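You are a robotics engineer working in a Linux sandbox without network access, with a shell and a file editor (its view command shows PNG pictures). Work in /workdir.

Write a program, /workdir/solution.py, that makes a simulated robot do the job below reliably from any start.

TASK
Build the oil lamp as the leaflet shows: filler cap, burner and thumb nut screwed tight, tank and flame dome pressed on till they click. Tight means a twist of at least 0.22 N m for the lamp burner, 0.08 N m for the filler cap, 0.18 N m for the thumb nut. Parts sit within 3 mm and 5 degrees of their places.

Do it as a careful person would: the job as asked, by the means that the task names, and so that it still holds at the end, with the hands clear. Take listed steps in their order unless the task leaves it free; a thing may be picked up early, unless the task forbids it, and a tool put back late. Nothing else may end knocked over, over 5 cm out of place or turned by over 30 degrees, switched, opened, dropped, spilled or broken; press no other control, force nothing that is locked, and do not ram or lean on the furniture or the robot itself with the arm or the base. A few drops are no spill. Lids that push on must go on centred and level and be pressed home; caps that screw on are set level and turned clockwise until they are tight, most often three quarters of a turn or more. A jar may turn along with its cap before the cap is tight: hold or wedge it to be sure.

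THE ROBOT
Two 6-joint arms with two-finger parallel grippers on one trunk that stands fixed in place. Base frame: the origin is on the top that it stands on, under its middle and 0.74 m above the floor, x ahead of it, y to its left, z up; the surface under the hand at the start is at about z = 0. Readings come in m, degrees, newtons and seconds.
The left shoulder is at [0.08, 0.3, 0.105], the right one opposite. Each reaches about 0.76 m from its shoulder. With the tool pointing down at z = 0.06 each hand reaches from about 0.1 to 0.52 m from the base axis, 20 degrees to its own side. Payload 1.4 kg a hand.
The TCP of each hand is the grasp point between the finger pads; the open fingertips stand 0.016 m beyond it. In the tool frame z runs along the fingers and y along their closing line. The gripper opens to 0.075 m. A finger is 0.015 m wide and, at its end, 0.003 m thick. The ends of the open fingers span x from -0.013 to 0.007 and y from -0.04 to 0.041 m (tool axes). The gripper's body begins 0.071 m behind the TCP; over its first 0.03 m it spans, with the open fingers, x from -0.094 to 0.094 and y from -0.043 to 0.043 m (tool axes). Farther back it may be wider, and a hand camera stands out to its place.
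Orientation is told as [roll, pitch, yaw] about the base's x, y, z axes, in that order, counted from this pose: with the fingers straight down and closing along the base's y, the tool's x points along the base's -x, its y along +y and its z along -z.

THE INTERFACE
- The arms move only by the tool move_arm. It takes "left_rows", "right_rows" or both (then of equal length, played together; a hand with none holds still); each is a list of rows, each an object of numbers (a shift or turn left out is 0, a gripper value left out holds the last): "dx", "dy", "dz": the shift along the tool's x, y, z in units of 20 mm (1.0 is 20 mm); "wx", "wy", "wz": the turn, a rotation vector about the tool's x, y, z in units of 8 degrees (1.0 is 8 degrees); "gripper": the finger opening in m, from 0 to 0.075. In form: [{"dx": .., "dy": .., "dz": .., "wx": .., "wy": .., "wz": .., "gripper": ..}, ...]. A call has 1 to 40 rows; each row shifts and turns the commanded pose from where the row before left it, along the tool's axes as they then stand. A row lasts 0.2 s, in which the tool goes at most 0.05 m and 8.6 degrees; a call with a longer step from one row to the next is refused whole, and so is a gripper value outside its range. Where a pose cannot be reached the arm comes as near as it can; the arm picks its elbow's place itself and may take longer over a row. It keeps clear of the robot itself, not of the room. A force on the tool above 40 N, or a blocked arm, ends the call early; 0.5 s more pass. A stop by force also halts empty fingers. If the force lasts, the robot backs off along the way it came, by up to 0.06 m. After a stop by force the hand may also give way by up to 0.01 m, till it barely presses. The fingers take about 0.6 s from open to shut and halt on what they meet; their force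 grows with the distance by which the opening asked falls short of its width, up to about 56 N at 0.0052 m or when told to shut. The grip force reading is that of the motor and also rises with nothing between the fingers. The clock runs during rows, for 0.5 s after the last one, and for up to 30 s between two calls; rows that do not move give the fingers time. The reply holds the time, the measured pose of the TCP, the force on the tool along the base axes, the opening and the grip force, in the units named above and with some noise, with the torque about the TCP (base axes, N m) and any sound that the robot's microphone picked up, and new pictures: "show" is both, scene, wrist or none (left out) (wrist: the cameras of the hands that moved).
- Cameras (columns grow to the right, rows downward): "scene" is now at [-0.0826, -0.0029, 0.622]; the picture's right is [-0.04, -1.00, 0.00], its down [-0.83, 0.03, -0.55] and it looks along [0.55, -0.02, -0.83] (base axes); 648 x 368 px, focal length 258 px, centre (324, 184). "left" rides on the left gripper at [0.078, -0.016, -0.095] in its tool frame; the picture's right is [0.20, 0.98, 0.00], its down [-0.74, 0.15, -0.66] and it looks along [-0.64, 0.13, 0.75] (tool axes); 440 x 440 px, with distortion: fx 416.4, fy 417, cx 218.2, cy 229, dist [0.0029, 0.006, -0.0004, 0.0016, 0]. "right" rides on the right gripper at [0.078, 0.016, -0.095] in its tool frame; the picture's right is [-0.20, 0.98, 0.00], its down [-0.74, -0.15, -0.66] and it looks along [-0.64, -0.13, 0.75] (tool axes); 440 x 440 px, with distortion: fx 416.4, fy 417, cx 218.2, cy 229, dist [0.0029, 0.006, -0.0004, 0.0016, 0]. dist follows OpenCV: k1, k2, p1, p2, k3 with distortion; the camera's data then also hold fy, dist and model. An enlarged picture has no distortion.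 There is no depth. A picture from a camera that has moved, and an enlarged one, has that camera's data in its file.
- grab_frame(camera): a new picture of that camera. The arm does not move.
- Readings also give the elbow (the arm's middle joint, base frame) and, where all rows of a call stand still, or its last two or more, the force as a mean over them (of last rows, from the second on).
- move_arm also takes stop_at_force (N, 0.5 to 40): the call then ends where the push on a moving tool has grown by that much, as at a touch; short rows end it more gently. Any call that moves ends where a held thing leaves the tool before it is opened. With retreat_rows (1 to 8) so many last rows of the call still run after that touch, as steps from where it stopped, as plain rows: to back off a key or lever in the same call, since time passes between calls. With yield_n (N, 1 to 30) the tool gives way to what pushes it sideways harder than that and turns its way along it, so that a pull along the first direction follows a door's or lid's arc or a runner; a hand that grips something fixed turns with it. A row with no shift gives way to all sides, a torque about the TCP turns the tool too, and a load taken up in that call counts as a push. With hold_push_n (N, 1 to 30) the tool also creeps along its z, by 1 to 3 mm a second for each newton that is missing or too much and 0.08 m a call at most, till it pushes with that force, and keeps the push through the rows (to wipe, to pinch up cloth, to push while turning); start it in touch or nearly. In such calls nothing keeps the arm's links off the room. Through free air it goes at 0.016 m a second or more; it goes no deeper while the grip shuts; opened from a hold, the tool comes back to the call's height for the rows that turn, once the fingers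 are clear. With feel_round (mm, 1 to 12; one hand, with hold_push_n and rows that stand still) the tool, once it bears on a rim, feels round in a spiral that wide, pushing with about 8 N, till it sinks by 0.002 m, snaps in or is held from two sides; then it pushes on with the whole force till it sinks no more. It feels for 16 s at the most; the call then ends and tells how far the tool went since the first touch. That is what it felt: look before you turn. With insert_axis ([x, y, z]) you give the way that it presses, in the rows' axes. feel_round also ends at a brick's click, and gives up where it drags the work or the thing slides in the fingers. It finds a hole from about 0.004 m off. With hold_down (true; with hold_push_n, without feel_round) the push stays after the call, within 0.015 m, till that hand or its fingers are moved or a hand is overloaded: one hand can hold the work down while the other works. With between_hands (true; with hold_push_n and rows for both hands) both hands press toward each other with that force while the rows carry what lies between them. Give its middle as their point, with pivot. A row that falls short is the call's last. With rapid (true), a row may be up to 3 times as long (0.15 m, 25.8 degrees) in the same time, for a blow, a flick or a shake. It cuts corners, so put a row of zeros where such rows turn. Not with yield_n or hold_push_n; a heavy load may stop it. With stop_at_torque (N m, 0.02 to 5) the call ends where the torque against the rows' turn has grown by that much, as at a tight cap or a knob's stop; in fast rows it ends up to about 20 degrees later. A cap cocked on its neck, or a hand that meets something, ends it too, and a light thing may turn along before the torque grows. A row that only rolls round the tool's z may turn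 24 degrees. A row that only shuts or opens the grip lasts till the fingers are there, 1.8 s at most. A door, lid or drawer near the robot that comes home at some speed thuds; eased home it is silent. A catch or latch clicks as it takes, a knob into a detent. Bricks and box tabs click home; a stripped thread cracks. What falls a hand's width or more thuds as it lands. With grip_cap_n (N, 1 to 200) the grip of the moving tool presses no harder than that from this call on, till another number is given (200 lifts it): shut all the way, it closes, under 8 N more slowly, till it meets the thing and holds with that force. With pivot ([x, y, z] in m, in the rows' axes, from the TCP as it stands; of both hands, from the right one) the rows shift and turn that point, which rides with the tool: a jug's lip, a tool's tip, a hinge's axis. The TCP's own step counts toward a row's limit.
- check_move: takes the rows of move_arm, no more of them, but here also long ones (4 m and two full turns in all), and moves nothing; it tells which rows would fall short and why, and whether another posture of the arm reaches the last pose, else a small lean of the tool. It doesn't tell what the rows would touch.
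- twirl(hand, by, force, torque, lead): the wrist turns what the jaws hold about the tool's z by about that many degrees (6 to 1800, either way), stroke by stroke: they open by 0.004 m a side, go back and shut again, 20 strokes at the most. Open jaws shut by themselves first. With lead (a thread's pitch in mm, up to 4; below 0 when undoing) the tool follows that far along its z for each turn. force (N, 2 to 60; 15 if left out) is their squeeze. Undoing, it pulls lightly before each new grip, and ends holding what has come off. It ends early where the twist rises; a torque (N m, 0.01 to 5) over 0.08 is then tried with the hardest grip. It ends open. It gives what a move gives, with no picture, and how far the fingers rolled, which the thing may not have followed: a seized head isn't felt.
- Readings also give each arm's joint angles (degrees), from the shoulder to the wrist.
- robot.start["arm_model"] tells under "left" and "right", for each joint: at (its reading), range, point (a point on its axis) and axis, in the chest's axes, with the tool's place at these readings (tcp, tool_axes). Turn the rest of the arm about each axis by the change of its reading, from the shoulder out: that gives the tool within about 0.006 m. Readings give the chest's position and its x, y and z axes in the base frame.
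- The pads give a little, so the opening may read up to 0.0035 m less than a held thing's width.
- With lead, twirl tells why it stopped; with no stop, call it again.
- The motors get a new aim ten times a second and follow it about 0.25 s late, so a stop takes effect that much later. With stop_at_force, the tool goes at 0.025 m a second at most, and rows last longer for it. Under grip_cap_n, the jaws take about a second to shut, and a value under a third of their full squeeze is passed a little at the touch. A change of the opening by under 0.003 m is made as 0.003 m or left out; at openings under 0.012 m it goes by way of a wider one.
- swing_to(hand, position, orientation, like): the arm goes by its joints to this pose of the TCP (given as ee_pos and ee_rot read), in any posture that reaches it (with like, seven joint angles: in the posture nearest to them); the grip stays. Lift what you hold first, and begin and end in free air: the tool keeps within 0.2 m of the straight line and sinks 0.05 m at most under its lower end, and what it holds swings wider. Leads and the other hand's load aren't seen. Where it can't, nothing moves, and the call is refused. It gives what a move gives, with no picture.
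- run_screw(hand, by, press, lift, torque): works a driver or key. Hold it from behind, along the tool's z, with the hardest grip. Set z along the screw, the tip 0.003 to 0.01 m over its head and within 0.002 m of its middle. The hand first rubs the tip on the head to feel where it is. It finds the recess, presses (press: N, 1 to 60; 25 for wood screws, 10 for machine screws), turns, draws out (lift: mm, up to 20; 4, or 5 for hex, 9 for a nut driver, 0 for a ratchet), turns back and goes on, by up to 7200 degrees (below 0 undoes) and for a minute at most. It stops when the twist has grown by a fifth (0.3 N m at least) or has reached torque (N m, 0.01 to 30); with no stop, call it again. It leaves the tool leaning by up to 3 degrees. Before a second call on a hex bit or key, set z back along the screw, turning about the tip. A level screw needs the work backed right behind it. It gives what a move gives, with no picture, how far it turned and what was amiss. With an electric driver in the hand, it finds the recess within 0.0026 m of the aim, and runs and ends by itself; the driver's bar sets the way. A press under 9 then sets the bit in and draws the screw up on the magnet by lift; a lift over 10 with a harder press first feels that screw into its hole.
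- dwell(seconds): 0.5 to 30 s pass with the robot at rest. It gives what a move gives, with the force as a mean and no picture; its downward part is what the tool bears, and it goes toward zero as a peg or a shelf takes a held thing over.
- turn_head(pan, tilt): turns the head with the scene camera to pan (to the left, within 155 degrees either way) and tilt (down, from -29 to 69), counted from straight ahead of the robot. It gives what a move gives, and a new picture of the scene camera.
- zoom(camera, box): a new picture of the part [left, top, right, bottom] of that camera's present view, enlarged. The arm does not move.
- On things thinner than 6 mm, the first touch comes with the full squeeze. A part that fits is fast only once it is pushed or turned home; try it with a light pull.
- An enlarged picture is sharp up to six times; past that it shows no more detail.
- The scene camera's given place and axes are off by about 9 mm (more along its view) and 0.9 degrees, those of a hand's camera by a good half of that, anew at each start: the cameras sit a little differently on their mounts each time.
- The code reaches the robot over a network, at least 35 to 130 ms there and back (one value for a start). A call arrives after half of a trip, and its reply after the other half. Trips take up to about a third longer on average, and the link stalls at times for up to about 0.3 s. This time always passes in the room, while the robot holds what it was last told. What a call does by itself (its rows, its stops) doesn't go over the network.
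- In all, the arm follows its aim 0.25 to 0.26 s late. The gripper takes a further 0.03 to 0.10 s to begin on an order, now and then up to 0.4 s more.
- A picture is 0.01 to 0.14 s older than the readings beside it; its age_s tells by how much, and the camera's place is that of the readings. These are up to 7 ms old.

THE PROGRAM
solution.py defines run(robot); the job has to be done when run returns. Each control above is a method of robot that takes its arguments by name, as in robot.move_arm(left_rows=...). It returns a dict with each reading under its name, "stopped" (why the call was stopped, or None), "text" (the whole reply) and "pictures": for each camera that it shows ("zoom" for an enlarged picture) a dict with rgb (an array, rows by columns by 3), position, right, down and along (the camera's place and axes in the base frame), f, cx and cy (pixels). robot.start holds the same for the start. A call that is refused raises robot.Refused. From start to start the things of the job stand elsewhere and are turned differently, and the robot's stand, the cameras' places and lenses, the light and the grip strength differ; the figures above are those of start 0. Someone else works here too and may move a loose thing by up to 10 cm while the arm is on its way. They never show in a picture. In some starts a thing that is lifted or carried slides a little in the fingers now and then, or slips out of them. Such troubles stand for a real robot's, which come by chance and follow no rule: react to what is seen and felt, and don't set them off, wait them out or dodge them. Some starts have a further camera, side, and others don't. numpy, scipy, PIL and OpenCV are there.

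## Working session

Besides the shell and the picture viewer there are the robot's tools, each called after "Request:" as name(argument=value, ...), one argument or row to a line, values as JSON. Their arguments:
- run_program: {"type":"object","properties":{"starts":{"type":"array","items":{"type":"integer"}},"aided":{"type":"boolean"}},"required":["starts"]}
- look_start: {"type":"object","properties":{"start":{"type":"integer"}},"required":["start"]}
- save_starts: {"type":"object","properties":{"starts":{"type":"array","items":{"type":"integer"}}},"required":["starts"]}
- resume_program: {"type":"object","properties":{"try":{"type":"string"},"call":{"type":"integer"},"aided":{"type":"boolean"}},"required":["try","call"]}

Start 0 reads:
time: 0.0
left_ee_pos: [0.3993, 0.2961, 0.1304]
left_ee_rot: [-0.6, -0.4, 0.4]
left_wrist_force: [-0.3, 0.4, -0.2]
left_torque: [0.01, 0.02, -0.01]
left_finger_gap: 0.075
left_grasp_force: 0.1
left_joint angles: [0.3, 24.8, 0.0, 73.0, 81.8, 89.4, 0.8]
left_elbow: [0.1908, 0.2988, 0.3449]
right_ee_pos: [0.3998, -0.2966, 0.1305]
right_ee_rot: [0.5, -0.5, -0.5]
right_wrist_force: [-0.8, 0.3, -0.4]
right_torque: [0.0, 0.02, -0.03]
right_finger_gap: 0.075
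right_grasp_force: 0.1
right_joint angles: [0.2, 24.8, 0.0, 72.9, 81.8, 89.5, 0.8]
right_elbow: [0.1911, -0.2992, 0.3448]
chest position: [-0.0, -0.0001, 0.1052]
chest axes: [[1.0, 0.0, 0.0], [0.0, 1.0, 0.0], [0.0, 0.0, 1.0]]
head pan, tilt: [-2.1, 56.6]
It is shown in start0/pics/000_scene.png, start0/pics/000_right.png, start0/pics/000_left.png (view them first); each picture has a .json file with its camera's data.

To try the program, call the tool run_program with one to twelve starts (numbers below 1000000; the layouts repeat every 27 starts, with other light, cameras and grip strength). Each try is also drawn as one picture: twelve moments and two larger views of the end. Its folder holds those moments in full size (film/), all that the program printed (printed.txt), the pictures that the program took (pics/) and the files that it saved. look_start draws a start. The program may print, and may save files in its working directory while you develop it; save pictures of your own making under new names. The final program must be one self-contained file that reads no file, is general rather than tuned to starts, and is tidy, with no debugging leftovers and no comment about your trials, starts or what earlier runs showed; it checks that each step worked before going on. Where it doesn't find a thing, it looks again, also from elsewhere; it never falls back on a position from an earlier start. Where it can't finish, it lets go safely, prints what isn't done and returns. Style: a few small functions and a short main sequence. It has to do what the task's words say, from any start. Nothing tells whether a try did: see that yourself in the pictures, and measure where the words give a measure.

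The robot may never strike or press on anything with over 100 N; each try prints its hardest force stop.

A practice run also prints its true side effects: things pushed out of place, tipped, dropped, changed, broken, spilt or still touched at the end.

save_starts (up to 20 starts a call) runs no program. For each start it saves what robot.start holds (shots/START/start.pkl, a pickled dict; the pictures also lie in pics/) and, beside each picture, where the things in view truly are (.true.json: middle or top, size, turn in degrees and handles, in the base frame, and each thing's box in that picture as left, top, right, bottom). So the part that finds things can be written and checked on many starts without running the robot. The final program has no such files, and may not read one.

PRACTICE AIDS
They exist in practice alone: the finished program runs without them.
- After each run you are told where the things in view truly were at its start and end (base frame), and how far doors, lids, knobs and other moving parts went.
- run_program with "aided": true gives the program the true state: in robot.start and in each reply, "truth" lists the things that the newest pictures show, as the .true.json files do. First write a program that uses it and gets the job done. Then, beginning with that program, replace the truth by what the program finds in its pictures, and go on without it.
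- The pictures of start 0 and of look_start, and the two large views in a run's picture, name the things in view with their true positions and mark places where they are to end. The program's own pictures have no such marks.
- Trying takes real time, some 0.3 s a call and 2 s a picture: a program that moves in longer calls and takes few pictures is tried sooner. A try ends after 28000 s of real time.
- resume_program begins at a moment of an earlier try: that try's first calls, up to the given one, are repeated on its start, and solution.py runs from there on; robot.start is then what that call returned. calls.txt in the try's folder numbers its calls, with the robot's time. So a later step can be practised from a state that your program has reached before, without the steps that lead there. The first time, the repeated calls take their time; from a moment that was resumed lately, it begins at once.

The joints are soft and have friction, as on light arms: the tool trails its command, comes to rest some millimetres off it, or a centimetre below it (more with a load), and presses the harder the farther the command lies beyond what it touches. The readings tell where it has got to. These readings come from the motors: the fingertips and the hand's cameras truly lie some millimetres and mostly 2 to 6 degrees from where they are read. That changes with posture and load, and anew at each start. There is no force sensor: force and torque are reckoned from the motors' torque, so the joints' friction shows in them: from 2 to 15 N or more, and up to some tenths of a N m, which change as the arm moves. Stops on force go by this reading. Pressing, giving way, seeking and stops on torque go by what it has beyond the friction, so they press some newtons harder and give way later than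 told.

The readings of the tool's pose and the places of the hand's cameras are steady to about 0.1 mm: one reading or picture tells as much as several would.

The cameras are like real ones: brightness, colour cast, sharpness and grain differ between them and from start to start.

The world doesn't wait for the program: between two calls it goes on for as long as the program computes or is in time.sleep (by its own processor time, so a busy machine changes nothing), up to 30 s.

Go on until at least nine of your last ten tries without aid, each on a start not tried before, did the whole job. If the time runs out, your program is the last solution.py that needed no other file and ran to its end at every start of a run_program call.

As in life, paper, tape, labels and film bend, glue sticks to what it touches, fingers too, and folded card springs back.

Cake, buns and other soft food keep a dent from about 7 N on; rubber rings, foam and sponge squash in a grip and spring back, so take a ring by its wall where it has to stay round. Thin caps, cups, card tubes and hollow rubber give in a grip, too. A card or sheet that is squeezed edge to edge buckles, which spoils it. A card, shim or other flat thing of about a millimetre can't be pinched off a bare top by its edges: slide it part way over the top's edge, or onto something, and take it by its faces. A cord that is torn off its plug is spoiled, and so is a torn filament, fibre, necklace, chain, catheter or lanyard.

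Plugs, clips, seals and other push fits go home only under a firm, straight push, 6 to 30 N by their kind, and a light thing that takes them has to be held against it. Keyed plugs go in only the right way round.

```bash
cd /workdir; ls -laR . | head -60; cat start0/pics/*.json; nproc; free -g; python3 -V; pip list 2>/dev/null | head -80
```

```text
.:
total 16
drwxr-xr-x  4 agent agent 4096 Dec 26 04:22 .
drwxr-xr-x 22 root  root  4096 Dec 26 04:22 ..
drwxr-xr-x  2 agent agent 4096 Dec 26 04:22 pics
drwxr-xr-x  3 agent agent 4096 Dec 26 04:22 start0

./pics:
total 8
drwxr-xr-x 2 agent agent 4096 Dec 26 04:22 .
drwxr-xr-x 4 agent agent 4096 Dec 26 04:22 ..

./start0:
total 12
drwxr-xr-x 3 agent agent 4096 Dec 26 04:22 .
drwxr-xr-x 4 agent agent 4096 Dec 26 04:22 ..
drwxr-xr-x 2 agent agent 4096 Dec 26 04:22 pics

./start0/pics:
total 732
drwxr-xr-x 2 agent agent   4096 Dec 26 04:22 .
drwxr-xr-x 3 agent agent   4096 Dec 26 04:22 ..
-rw-r--r-- 1 agent agent    274 Jan  1  1970 000_left.json
-rw-r--r-- 1 agent agent 188027 Jan  1  1970 000_left.png
-rw-r--r-- 1 agent agent    276 Jan  1  1970 000_right.json
-rw-r--r-- 1 agent agent 207058 Jan  1  1970 000_right.png
-rw-r--r-- 1 agent agent    199 Jan  1  1970 000_scene.json
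-rw-r--r-- 1 agent agent 328480 Jan  1  1970 000_scene.png
{"position": [0.3218, 0.2804, 0.2248], "right": [-0.2111, 0.9774, -0.01], "down": [0.7331, 0.1651, 0.6598], "along": [0.6465, 0.1319, -0.7514], "f": 416.4, "cx": 218.2, "cy": 229.0, "fy": 417.0, "dist": [0.0029, 0.006, -0.0004, 0.0016, 0], "model": "radial", "age_s": 0.106}{"position": [0.3217, -0.2814, 0.2253], "right": [0.2113, 0.9773, 0.012], "down": [0.7319, -0.1663, 0.6608], "along": [0.6478, -0.1308, -0.7504], "f": 416.4, "cx": 218.2, "cy": 229.0, "fy": 417.0, "dist": [0.0029, 0.006, -0.0004, 0.0016, 0], "model": "radial", "age_s": 0.134}{"position": [-0.0826, -0.0029, 0.622], "right": [-0.0373, -0.9993, 0.0], "down": [-0.8342, 0.0311, -0.5506], "along": [0.5502, -0.0205, -0.8347], "f": 257.8, "cx": 324.0, "cy": 184.0, "age_s": 0.11}2
               total        used        free      shared  buff/cache   available
Mem:               3           0           3           0           0           3
Swap:              0           0           0
Python 3.13.15
```

View /workdir/start0/pics/000_scene.png

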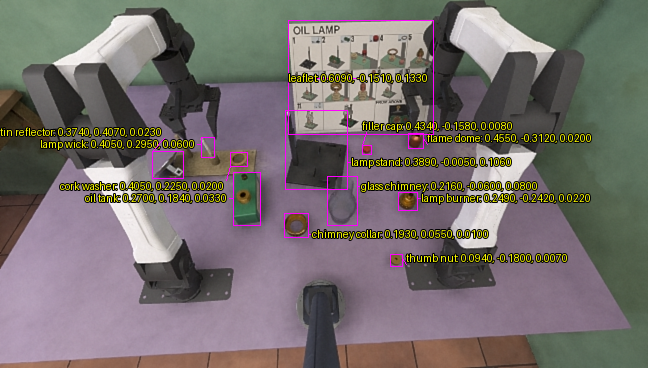

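View /workdir/start0/pics/000_right.png

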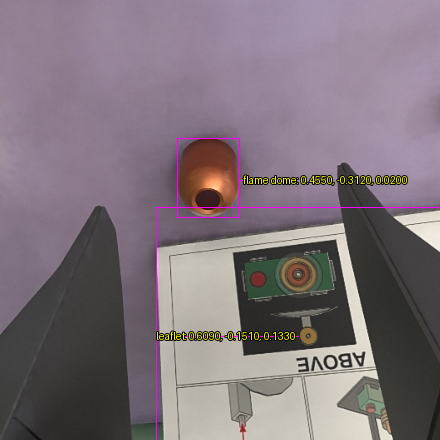

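View /workdir/start0/pics/000_left.png

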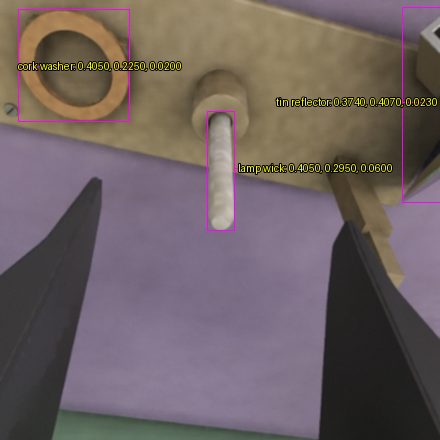

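```bash
cd /workdir; cat > solution.py <<'EOF'
import numpy as np
from PIL import Image
def save(r, name):
    for k, p in r["pictures"].items():
        Image.fromarray(np.asarray(p["rgb"]).astype(np.uint8)).save(f"{name}_{k}.png")
        print(name, k, {a: (b if a != "rgb" else np.asarray(b).shape) for a, b in p.items()})
def run(robot):
    s = robot.start
    for k, v in s.items():
        if k != "pictures":
            print(k, ":", v)
    print([a for a in dir(robot)])
    save(robot.zoom(camera="scene", box=[280, 10, 445, 140]), "leaf")
    save(robot.zoom(camera="scene", box=[285, 30, 365, 75]), "leaf1")
    save(robot.zoom(camera="scene", box=[355, 30, 440, 75]), "leaf2")
    save(robot.zoom(camera="scene", box=[285, 65, 365, 110]), "leaf3")
    save(robot.zoom(camera="scene", box=[355, 65, 440, 110]), "leaf4")
    save(robot.zoom(camera="scene", box=[285, 95, 365, 140]), "leaf5")
    save(robot.zoom(camera="scene", box=[355, 95, 440, 140]), "leaf6")
    save(robot.zoom(camera="scene", box=[270, 100, 370, 200]), "stand")
    save(robot.zoom(camera="scene", box=[145, 125, 275, 230]), "rack")
    save(robot.zoom(camera="scene", box=[275, 165, 425, 275]), "mid")
EOF
```

```text
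(no output)
```

Request:
run_program(
  starts=[0],
  aided=true,
)

```text
start 0: the program ran to its end; ended at 2 s after 10 calls; force stops 0; side effects: none; picture: runs/001_start0/film.png
truly, at the start (base frame, m): lamp stand middle [0.389, -0.005, 0.106], turned -11.0 degrees; cork washer middle [0.405, 0.225, 0.02], turned -90.0 degrees; lamp wick middle [0.405, 0.295, 0.06], turned -90.0 degrees; chimney collar middle [0.193, 0.055, 0.01], turned -116.0 degrees; glass chimney middle [0.216, -0.06, 0.08], turned 164.0 degrees; tin reflector middle [0.374, 0.407, 0.023], turned 147.0 degrees; oil tank middle [0.27, 0.184, 0.033], turned 6.0 degrees; lamp burner middle [0.249, -0.242, 0.022], turned -96.0 degrees; flame dome middle [0.455, -0.312, 0.02], turned -34.0 degrees; filler cap middle [0.434, -0.158, 0.008], turned 110.0 degrees; thumb nut middle [0.094, -0.18, 0.007], turned -178.0 degrees; leaflet middle [0.609, -0.151, 0.133], turned -90.0 degrees
truly, at the end (base frame, m): lamp stand middle [0.389, -0.005, 0.106], turned -11.0 degrees; cork washer middle [0.405, 0.225, 0.02], turned -90.0 degrees; lamp wick middle [0.405, 0.295, 0.06], turned -90.0 degrees; chimney collar middle [0.193, 0.055, 0.01], turned -116.0 degrees; glass chimney middle [0.216, -0.06, 0.08], turned 164.0 degrees; tin reflector middle [0.374, 0.407, 0.023], turned 147.0 degrees; oil tank middle [0.27, 0.184, 0.033], turned 6.0 degrees; lamp burner middle [0.249, -0.242, 0.022], turned -96.0 degrees; flame dome middle [0.455, -0.312, 0.02], turned -34.0 degrees; filler cap middle [0.434, -0.158, 0.008], turned 110.0 degrees; thumb nut middle [0.094, -0.18, 0.007], turned -178.0 degrees; leaflet middle [0.609, -0.151, 0.133], turned -90.0 degrees
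'cx': 215.0, 'cy': 492.6, 'age_s': 0.113, 'rgb': (368, 648, 3)}
leaf1 zoom {'position': array([-0.0826, -0.0029,  0.622 ]), 'right': array([-0.0373, -0.9993,  0.    ]), 'down': array([-0.8342,  0.0311, -0.5506]), 'along': array([ 0.5502, -0.0205, -0.8347]), 'f': 2088.1, 'cx': 315.9, 'cy': 1249.1, 'age_s': 0.119, 'rgb': (368, 648, 3)}
leaf2 zoom {'position': array([-0.0826, -0.0029,  0.622 ]), 'right': array([-0.0373, -0.9993,  0.    ]), 'down': array([-0.8342,  0.0311, -0.5506]), 'along': array([ 0.5502, -0.0205, -0.8347]), 'f': 1965.3, 'cx': -236.3, 'cy': 1186.5, 'age_s': 0.125, 'rgb': (368, 648, 3)}
leaf3 zoom {'position': array([-0.0826, -0.0029,  0.622 ]), 'right': array([-0.0373, -0.9993,  0.    ]), 'down': array([-0.8342,  0.0311, -0.5506]), 'along': array([ 0.5502, -0.0205, -0.8347]), 'f': 2088.1, 'cx': 315.9, 'cy': 965.6, 'age_s': 0.111, 'rgb': (368, 648, 3)}
leaf4 zoom {'position': array([-0.0826, -0.0029,  0.622 ]), 'right': array([-0.0373, -0.9993,  0.    ]), 'down': array([-0.8342,  0.0311, -0.5506]), 'along': array([ 0.5502, -0.0205, -0.8347]), 'f': 1965.3, 'cx': -236.3, 'cy': 919.7, 'age_s': 0.11, 'rgb': (368, 648, 3)}
leaf5 zoom {'position': array([-0.0826, -0.0029,  0.622 ]), 'right': array([-0.0373, -0.9993,  0.    ]), 'down': array([-0.8342,  0.0311, -0.5506]), 'along': array([ 0.5502, -0.0205, -0.8347]), 'f': 2088.1, 'cx': 315.9, 'cy': 722.6, 'age_s': 0.106, 'rgb': (368, 648, 3)}
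leaf6 zoom {'position': array([-0.0826, -0.0029,  0.622 ]), 'right': array([-0.0373, -0.9993,  0.    ]), 'down': array([-0.8342,  0.0311, -0.5506]), 'along': array([ 0.5502, -0.0205, -0.8347]), 'f': 1965.3, 'cx': -236.3, 'cy': 691.0, 'age_s': 0.112, 'rgb': (368, 648, 3)}
stand zoom {'position': array([-0.0826, -0.0029,  0.622 ]), 'right': array([-0.0373, -0.9993,  0.    ]), 'down': array([-0.8342,  0.0311, -0.5506]), 'along': array([ 0.5502, -0.0205, -0.8347]), 'f': 948.7, 'cx': 338.7, 'cy': 309.1, 'age_s': 0.131, 'rgb': (368, 648, 3)}
rack zoom {'position': array([-0.0826, -0.0029,  0.622 ]), 'right': array([-0.0373, -0.9993,  0.    ]), 'down': array([-0.8342,  0.0311, -0.5506]), 'along': array([ 0.5502, -0.0205, -0.8347]), 'f': 903.5, 'cx': 723.5, 'cy': 206.8, 'age_s': 0.104, 'rgb': (368, 648, 3)}
mid zoom {'position': array([-0.0826, -0.0029,  0.622 ]), 'right': array([-0.0373, -0.9993,  0.    ]), 'down': array([-0.8342,  0.0311, -0.5506]), 'along': array([ 0.5502, -0.0205, -0.8347]), 'f': 862.4, 'cx': 237.0, 'cy': 63.6, 'age_s': 0.133, 'rgb': (368, 648, 3)}
```

Request:
save_starts(
  starts=[0,1,2,3,4,5,6,7,8,9,10,11,12,13],
)

```text
shots/0: start.pkl, pics/000_scene.true.json, pics/000_right.true.json, pics/000_left.true.json
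shots/1: start.pkl, pics/000_scene.true.json, pics/000_right.true.json, pics/000_left.true.json
shots/2: start.pkl, pics/000_scene.true.json, pics/000_right.true.json, pics/000_left.true.json
shots/3: start.pkl, pics/000_scene.true.json, pics/000_right.true.json, pics/000_left.true.json
shots/4: start.pkl, pics/000_scene.true.json, pics/000_right.true.json, pics/000_left.true.json
start 5: the simulator could not run this start; take another
shots/6: start.pkl, pics/000_scene.true.json, pics/000_right.true.json, pics/000_left.true.json
shots/7: start.pkl, pics/000_scene.true.json, pics/000_right.true.json, pics/000_left.true.json
shots/8: start.pkl, pics/000_scene.true.json, pics/000_right.true.json, pics/000_left.true.json
shots/9: start.pkl, pics/000_scene.true.json, pics/000_right.true.json, pics/000_left.true.json
shots/10: start.pkl, pics/000_scene.true.json, pics/000_right.true.json, pics/000_left.true.json
shots/11: start.pkl, pics/000_scene.true.json, pics/000_right.true.json, pics/000_left.true.json
shots/12: start.pkl, pics/000_scene.true.json, pics/000_right.true.json, pics/000_left.true.json
shots/13: start.pkl, pics/000_scene.true.json, pics/000_right.true.json, pics/000_left.true.json
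```

```bash
cd /workdir; ls -R runs/001_start0 | head -70; head -c 6000 runs/001_start0/printed.txt; cat shots/0/pics/000_scene.true.json
```

```text
runs/001_start0:
calls.txt
film
film.png
leaf1_zoom.png
leaf2_zoom.png
leaf3_zoom.png
leaf4_zoom.png
leaf5_zoom.png
leaf6_zoom.png
leaf_zoom.png
mid_zoom.png
pics
printed.txt
rack_zoom.png
solution.py
stand_zoom.png

runs/001_start0/film:
00_0s.png
01_0s.png
02_0s.png
03_0s.png
04_0s.png
05_0s.png
06_2s.png
07_2s.png
08_2s.png
09_2s.png
10_2s.png
11_2s.png

runs/001_start0/pics:
000_left.json
000_left.png
000_right.json
000_right.png
000_scene.json
000_scene.png
001_zoom.json
001_zoom.png
002_zoom.json
002_zoom.png
003_zoom.json
003_zoom.png
004_zoom.json
004_zoom.png
005_zoom.json
005_zoom.png
006_zoom.json
006_zoom.png
007_zoom.json
007_zoom.png
008_zoom.json
008_zoom.png
009_zoom.json
009_zoom.png
010_zoom.json
010_zoom.png
stopped : None
text : time: 0.0
left_ee_pos: [0.3993, 0.2961, 0.1304]
left_ee_rot: [-0.6, -0.4, 0.4]
left_wrist_force: [-0.3, 0.4, -0.2]
left_torque: [0.01, 0.02, -0.01]
left_finger_gap: 0.075
left_grasp_force: 0.1
left_joint angles: [0.3, 24.8, 0.0, 73.0, 81.8, 89.4, 0.8]
left_elbow: [0.1908, 0.2988, 0.3449]
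right_ee_pos: [0.3998, -0.2966, 0.1305]
right_ee_rot: [0.5, -0.5, -0.5]
right_wrist_force: [-0.8, 0.3, -0.4]
right_torque: [0.0, 0.02, -0.03]
right_finger_gap: 0.075
right_grasp_force: 0.1
right_joint angles: [0.2, 24.8, 0.0, 72.9, 81.8, 89.5, 0.8]
right_elbow: [0.1911, -0.2992, 0.3448]
chest position: [-0.0, -0.0001, 0.1052]
chest axes: [[1.0, 0.0, 0.0], [0.0, 1.0, 0.0], [0.0, 0.0, 1.0]]
head pan, tilt: [-2.1, 56.6]
time : 0.0
left_ee_pos : [0.3993, 0.2961, 0.1304]
left_ee_rot : [-0.6, -0.4, 0.4]
left_wrist_force : [-0.3, 0.4, -0.2]
left_torque : [0.01, 0.02, -0.01]
left_finger_gap : 0.075
left_grasp_force : 0.1
left_joint angles : [0.3, 24.8, 0.0, 73.0, 81.8, 89.4, 0.8]
left_elbow : [0.1908, 0.2988, 0.3449]
right_ee_pos : [0.3998, -0.2966, 0.1305]
right_ee_rot : [0.5, -0.5, -0.5]
right_wrist_force : [-0.8, 0.3, -0.4]
right_torque : [0.0, 0.02, -0.03]
right_finger_gap : 0.075
right_grasp_force : 0.1
right_joint angles : [0.2, 24.8, 0.0, 72.9, 81.8, 89.5, 0.8]
right_elbow : [0.1911, -0.2992, 0.3448]
chest position : [-0.0, -0.0001, 0.1052]
chest axes : [[1.0, 0.0, 0.0], [0.0, 1.0, 0.0], [0.0, 0.0, 1.0]]
head pan, tilt : [-2.1, 56.6]
truth : [{'name': 'lamp stand', 'centre': [0.389, -0.005, 0.106], 'size': [0.162, 0.158, 0.211], 'yaw': -11.0, 'tilt': 0, 'foot_top_z': [0.0, 0.211]}, {'name': 'cork washer', 'centre': [0.405, 0.225, 0.02], 'size': [0.05, 0.05, 0.004], 'yaw': -90.0, 'tilt': 0, 'foot_top_z': [0.018, 0.022]}, {'name': 'lamp wick', 'centre': [0.405, 0.295, 0.06], 'size': [0.009, 0.009, 0.104], 'yaw': -90.0, 'tilt': 0, 'foot_top_z': [0.008, 0.112]}, {'name': 'chimney collar', 'centre': [0.193, 0.055, 0.01], 'size': [0.058, 0.058, 0.02], 'yaw': -116.0, 'tilt': 0, 'foot_top_z': [0.0, 0.02]}, {'name': 'glass chimney', 'centre': [0.216, -0.06, 0.08], 'size': [0.072,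 0.072, 0.16], 'yaw': 164.0, 'tilt': 0, 'foot_top_z': [0.0, 0.16]}, {'name': 'tin reflector', 'centre': [0.374, 0.407, 0.023], 'size': [0.1, 0.046, 0.106], 'yaw': 147.0, 'tilt': 45, 'foot_top_z': [-0.038, 0.083]}, {'name': 'oil tank', 'centre': [0.27, 0.184, 0.033], 'size': [0.13, 0.058, 0.066], 'yaw': 6.0, 'tilt': 0, 'foot_top_z': [0.0, 0.066]}, {'name': 'lamp burner', 'centre': [0.249, -0.242, 0.022], 'size': [0.044, 0.044, 0.044], 'yaw': -96.0, 'tilt': 0, 'foot_top_z': [0.0, 0.044]}, {'name': 'flame dome', 'centre': [0.455, -0.312, 0.02], 'size': [0.036, 0.036, 0.039], 'yaw': -34.0, 'tilt': 0, 'foot_top_z': [0.0, 0.039]}, {'name': 'filler cap', 'centre': [0.434, -0.158, 0.008], 'size': [0.025, 0.025, 0.015], 'yaw': 110.0, 'tilt': 0, 'foot_top_z': [0.0, 0.015]}, {'name': 'thumb nut', 'centre': [0.094, -0.18, 0.007], 'size': [0.026, 0.026, 0.014], 'yaw': -178.0, 'tilt': 0, 'foot_top_z': [0.0, 0.014]}, {'name': 'leaflet', 'centre': [0.609, -0.151, 0.133], 'size': [0.42, 0.193, 0.265], 'yaw': -90.0, 'tilt': 0, 'foot_top_z': [0.0, 0.265]}]
arm_model : {'left': {'at': [0.3, 24.82, 0.0, 72.97, 81.8, 89.4, 0.75], 'range': [[-148.0, 173.0], [-88.0, 118.0], [0.0, 0.0], [2.0, 175.0], [-88.0, 88.0], [2.0, 178.0], [-118.0, 118.0]], 'point': [[0.06, 0.3, -0.0409], [0.08, 0.2999, 0.0], [0.08, 0.2999, 0.0], [0.1908, 0.2993, 0.2396], [0.4417, 0.298, 0.2658], [0.4817, 0.2978, 0.1921], [0.4425, 0.2976, 0.1566]], 'axis': [[0.0, 0.0, -1.0], [0.0053, 1.0, 0.0], [0.0, 0.0, 0.0], [0.0053, 1.0, 0.0], [0.0053, 1.0, 0.0], [1.0, -0.0053, 0.007], [-0.0069, 0.0105, 0.9999]], 'slides': [False, False, False, False, False, False, False], 'tcp': [0.3994, 0.2959, 0.0253], 'tool_axes': [[-0.9999, -0.0078, -0.0068], [-0.0078, 0.9999, -0.0106], [0.0069, -0.0105, -0.9999]]}, 'right': {'at': [0.22, 24.84, 0.0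, 72.87, 81.8, 89.48, 0.76], 'range': [[-148.0, 173.0], [-88.0, 118.0], [0.0, 0.0], [2.0, 175.0], [-88.0, 88.0], [2.0, 178.0], [-118.0, 118.0]], 'point': [[0.06, -0.3, -0.0409], [0.08, -0.2999, 0.0], [0.08, -0.2999, 0.0], [0.1909, -0.2995, 0.2396], [0.4417, -0.2985, 0.2662], [0.4819, -0.2983, 0.1926], [0.4427, -0.2982, 0.1569]], 'axis': [[0.0, 0.0, 1.0], [-0.0039, 1.0, 0.0], [0.0, 0.0, 0.0], [-0.0039, 1.0, 0.0], [-0.0039, 1.0, 0.0], [-1.0, -0.0039, -0.0086], [0.0086, 0.0092, -0.9999]], 'slides': [False, False, False, False, False, False, False], 'tcp': [0.3998, -0.2966, 0.0256], 'tool_axes': [[-0.9999, 0.0094, -0.0085], [0.0093, 0.9999, 0.0093], [0.0086, 0.0092, -0.9999]]}}
['Refused', '__class__', '__delattr__', '__dict__', '__dir__', '__doc__', '__eq__', '__firstlineno__', '__format__', '__ge__', '__getattr__', '__getattribute__', '__getstate__', '__gt__', '__hash__', '__init__', '__init_subclass__', '__le__', '__lt__', '__module__', '__ne__', '__new__', '__reduce__', '__reduce_ex__', '__repr__', '__setattr__', '__sizeof__', '__static_attributes__', '__str__', '__subclasshook__', '__weakref__', '_answer', '_n', 'start']
leaf zoom {'position': array([-0.0826, -0.0029,  0.622 ]), 'right': array([-0.0373, -0.9993,  0.    ]), 'down': array([-0.8342,  0.0311, -0.5506]), 'along': array([ 0.5502, -0.0205, -0.8347]), 'f': 729.8, 'cx': 215.0, 'cy': 492.6, 'age_s': 0.113, 'rgb': (368, 648, 3)}
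leaf1 zoom {'position': array([-0.0826, -0.0029,  0.622 ]), 'right': array([-0.0373, -0.9993,  0.    ]), 'down': array([-0.8342,  0.0311, -0.5506]), 'along': array([ 0.5502, -0.0205, -0.8347]), 'f': 2088.1, 'cx': 315.9, 'cy': 1249.1, 'age_s': 0.119, 'rgb': (368, 648, 3)}
leaf2 zoom {'position': array([-0.0826, -0.0029,  0.622 ]), 'right': array([-0.0373, -0.9993,  0.    ]), 'down': array([-0.8342,  0.0311, -0.5506]), 'along': array([ 0.5502, -0.0205, -0.8347]), 'f': 1965.3, 'cx': -236.3, 'cy': 1186.5, 'age_s': 0.125, 'rgb': (368, 648, 3)}
leaf3 zoom {'position': array([-0.0826, -0.0029,  0.622 ]), 'right': array([-0.0373, -0.9993,  0.    ]), 'down': array([-0.8342,  0.{"time_s": 0.0, "things": [{"name": "lamp stand", "centre": [0.389, -0.005, 0.106], "size": [0.162, 0.158, 0.211], "yaw": -11.0, "tilt": 0, "foot_top_z": [0.0, 0.211], "box": [285, 110, 347, 189]}, {"name": "cork washer", "centre": [0.405, 0.225, 0.02], "size": [0.05, 0.05, 0.004], "yaw": -90.0, "tilt": 0, "foot_top_z": [0.018, 0.022], "box": [230, 152, 247, 166]}, {"name": "lamp wick", "centre": [0.405, 0.295, 0.06], "size": [0.009, 0.009, 0.104], "yaw": -90.0, "tilt": 0, "foot_top_z": [0.008, 0.112], "box": [201, 137, 214, 157]}, {"name": "chimney collar", "centre": [0.193, 0.055, 0.01], "size": [0.058, 0.058, 0.02], "yaw": -116.0, "tilt": 0, "foot_top_z": [0.0, 0.02], "box": [284, 213, 308, 237]}, {"name": "glass chimney", "centre": [0.216, -0.06, 0.08], "size": [0.072, 0.072, 0.16], "yaw": 164.0, "tilt": 0, "foot_top_z": [0.0, 0.16], "box": [327, 176, 357, 225]}, {"name": "tin reflector", "centre": [0.374, 0.407, 0.023], "size": [0.1, 0.046, 0.106], "yaw": 147.0, "tilt": 45, "foot_top_z": [-0.038, 0.083], "box": [152, 151, 183, 178]}, {"name": "oil tank", "centre": [0.27, 0.184, 0.033], "size": [0.13, 0.058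, 0.066], "yaw": 6.0, "tilt": 0, "foot_top_z": [0.0, 0.066], "box": [233, 172, 260, 225]}, {"name": "lamp burner", "centre": [0.249, -0.242, 0.022], "size": [0.044, 0.044, 0.044], "yaw": -96.0, "tilt": 0, "foot_top_z": [0.0, 0.044], "box": [398, 192, 417, 210]}, {"name": "flame dome", "centre": [0.455, -0.312, 0.02], "size": [0.036, 0.036, 0.039], "yaw": -34.0, "tilt": 0, "foot_top_z": [0.0, 0.039], "box": [408, 133, 423, 148]}, {"name": "filler cap", "centre": [0.434, -0.158, 0.008], "size": [0.025, 0.025, 0.015], "yaw": 110.0, "tilt": 0, "foot_top_z": [0.0, 0.015], "box": [362, 145, 371, 154]}, {"name": "thumb nut", "centre": [0.094, -0.18, 0.007], "size": [0.026, 0.026, 0.014], "yaw": -178.0, "tilt": 0, "foot_top_z": [0.0, 0.014], "box": [390, 254, 402, 266]}, {"name": "leaflet", "centre": [0.609, -0.151, 0.133], "size": [0.42, 0.193, 0.265], "yaw": -90.0, "tilt": 0, "foot_top_z": [0.0, 0.265], "box": [288, 20, 433, 134]}]}
```

```bash
cd /workdir/runs/001_start0; python3 -c "
from PIL import Image
ims=[Image.open(f'leaf{i}_zoom.png') for i in range(1,7)]
W=Image.new('RGB',(648*2,368*3))
for i,m in enumerate(ims): W.paste(m,((i%2)*648,(i//2)*368))
W.save('/tmp/leaf.png')
ims=[Image.open(f'{n}_zoom.png') for n in ['leaf','stand','rack','mid']]
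W=Image.new('RGB',(648*2,368*2))
for i,m in enumerate(ims): W.paste(m,((i%2)*648,(i//2)*368))
W.save('/tmp/o.png')
"
```

```text
(no output)
```

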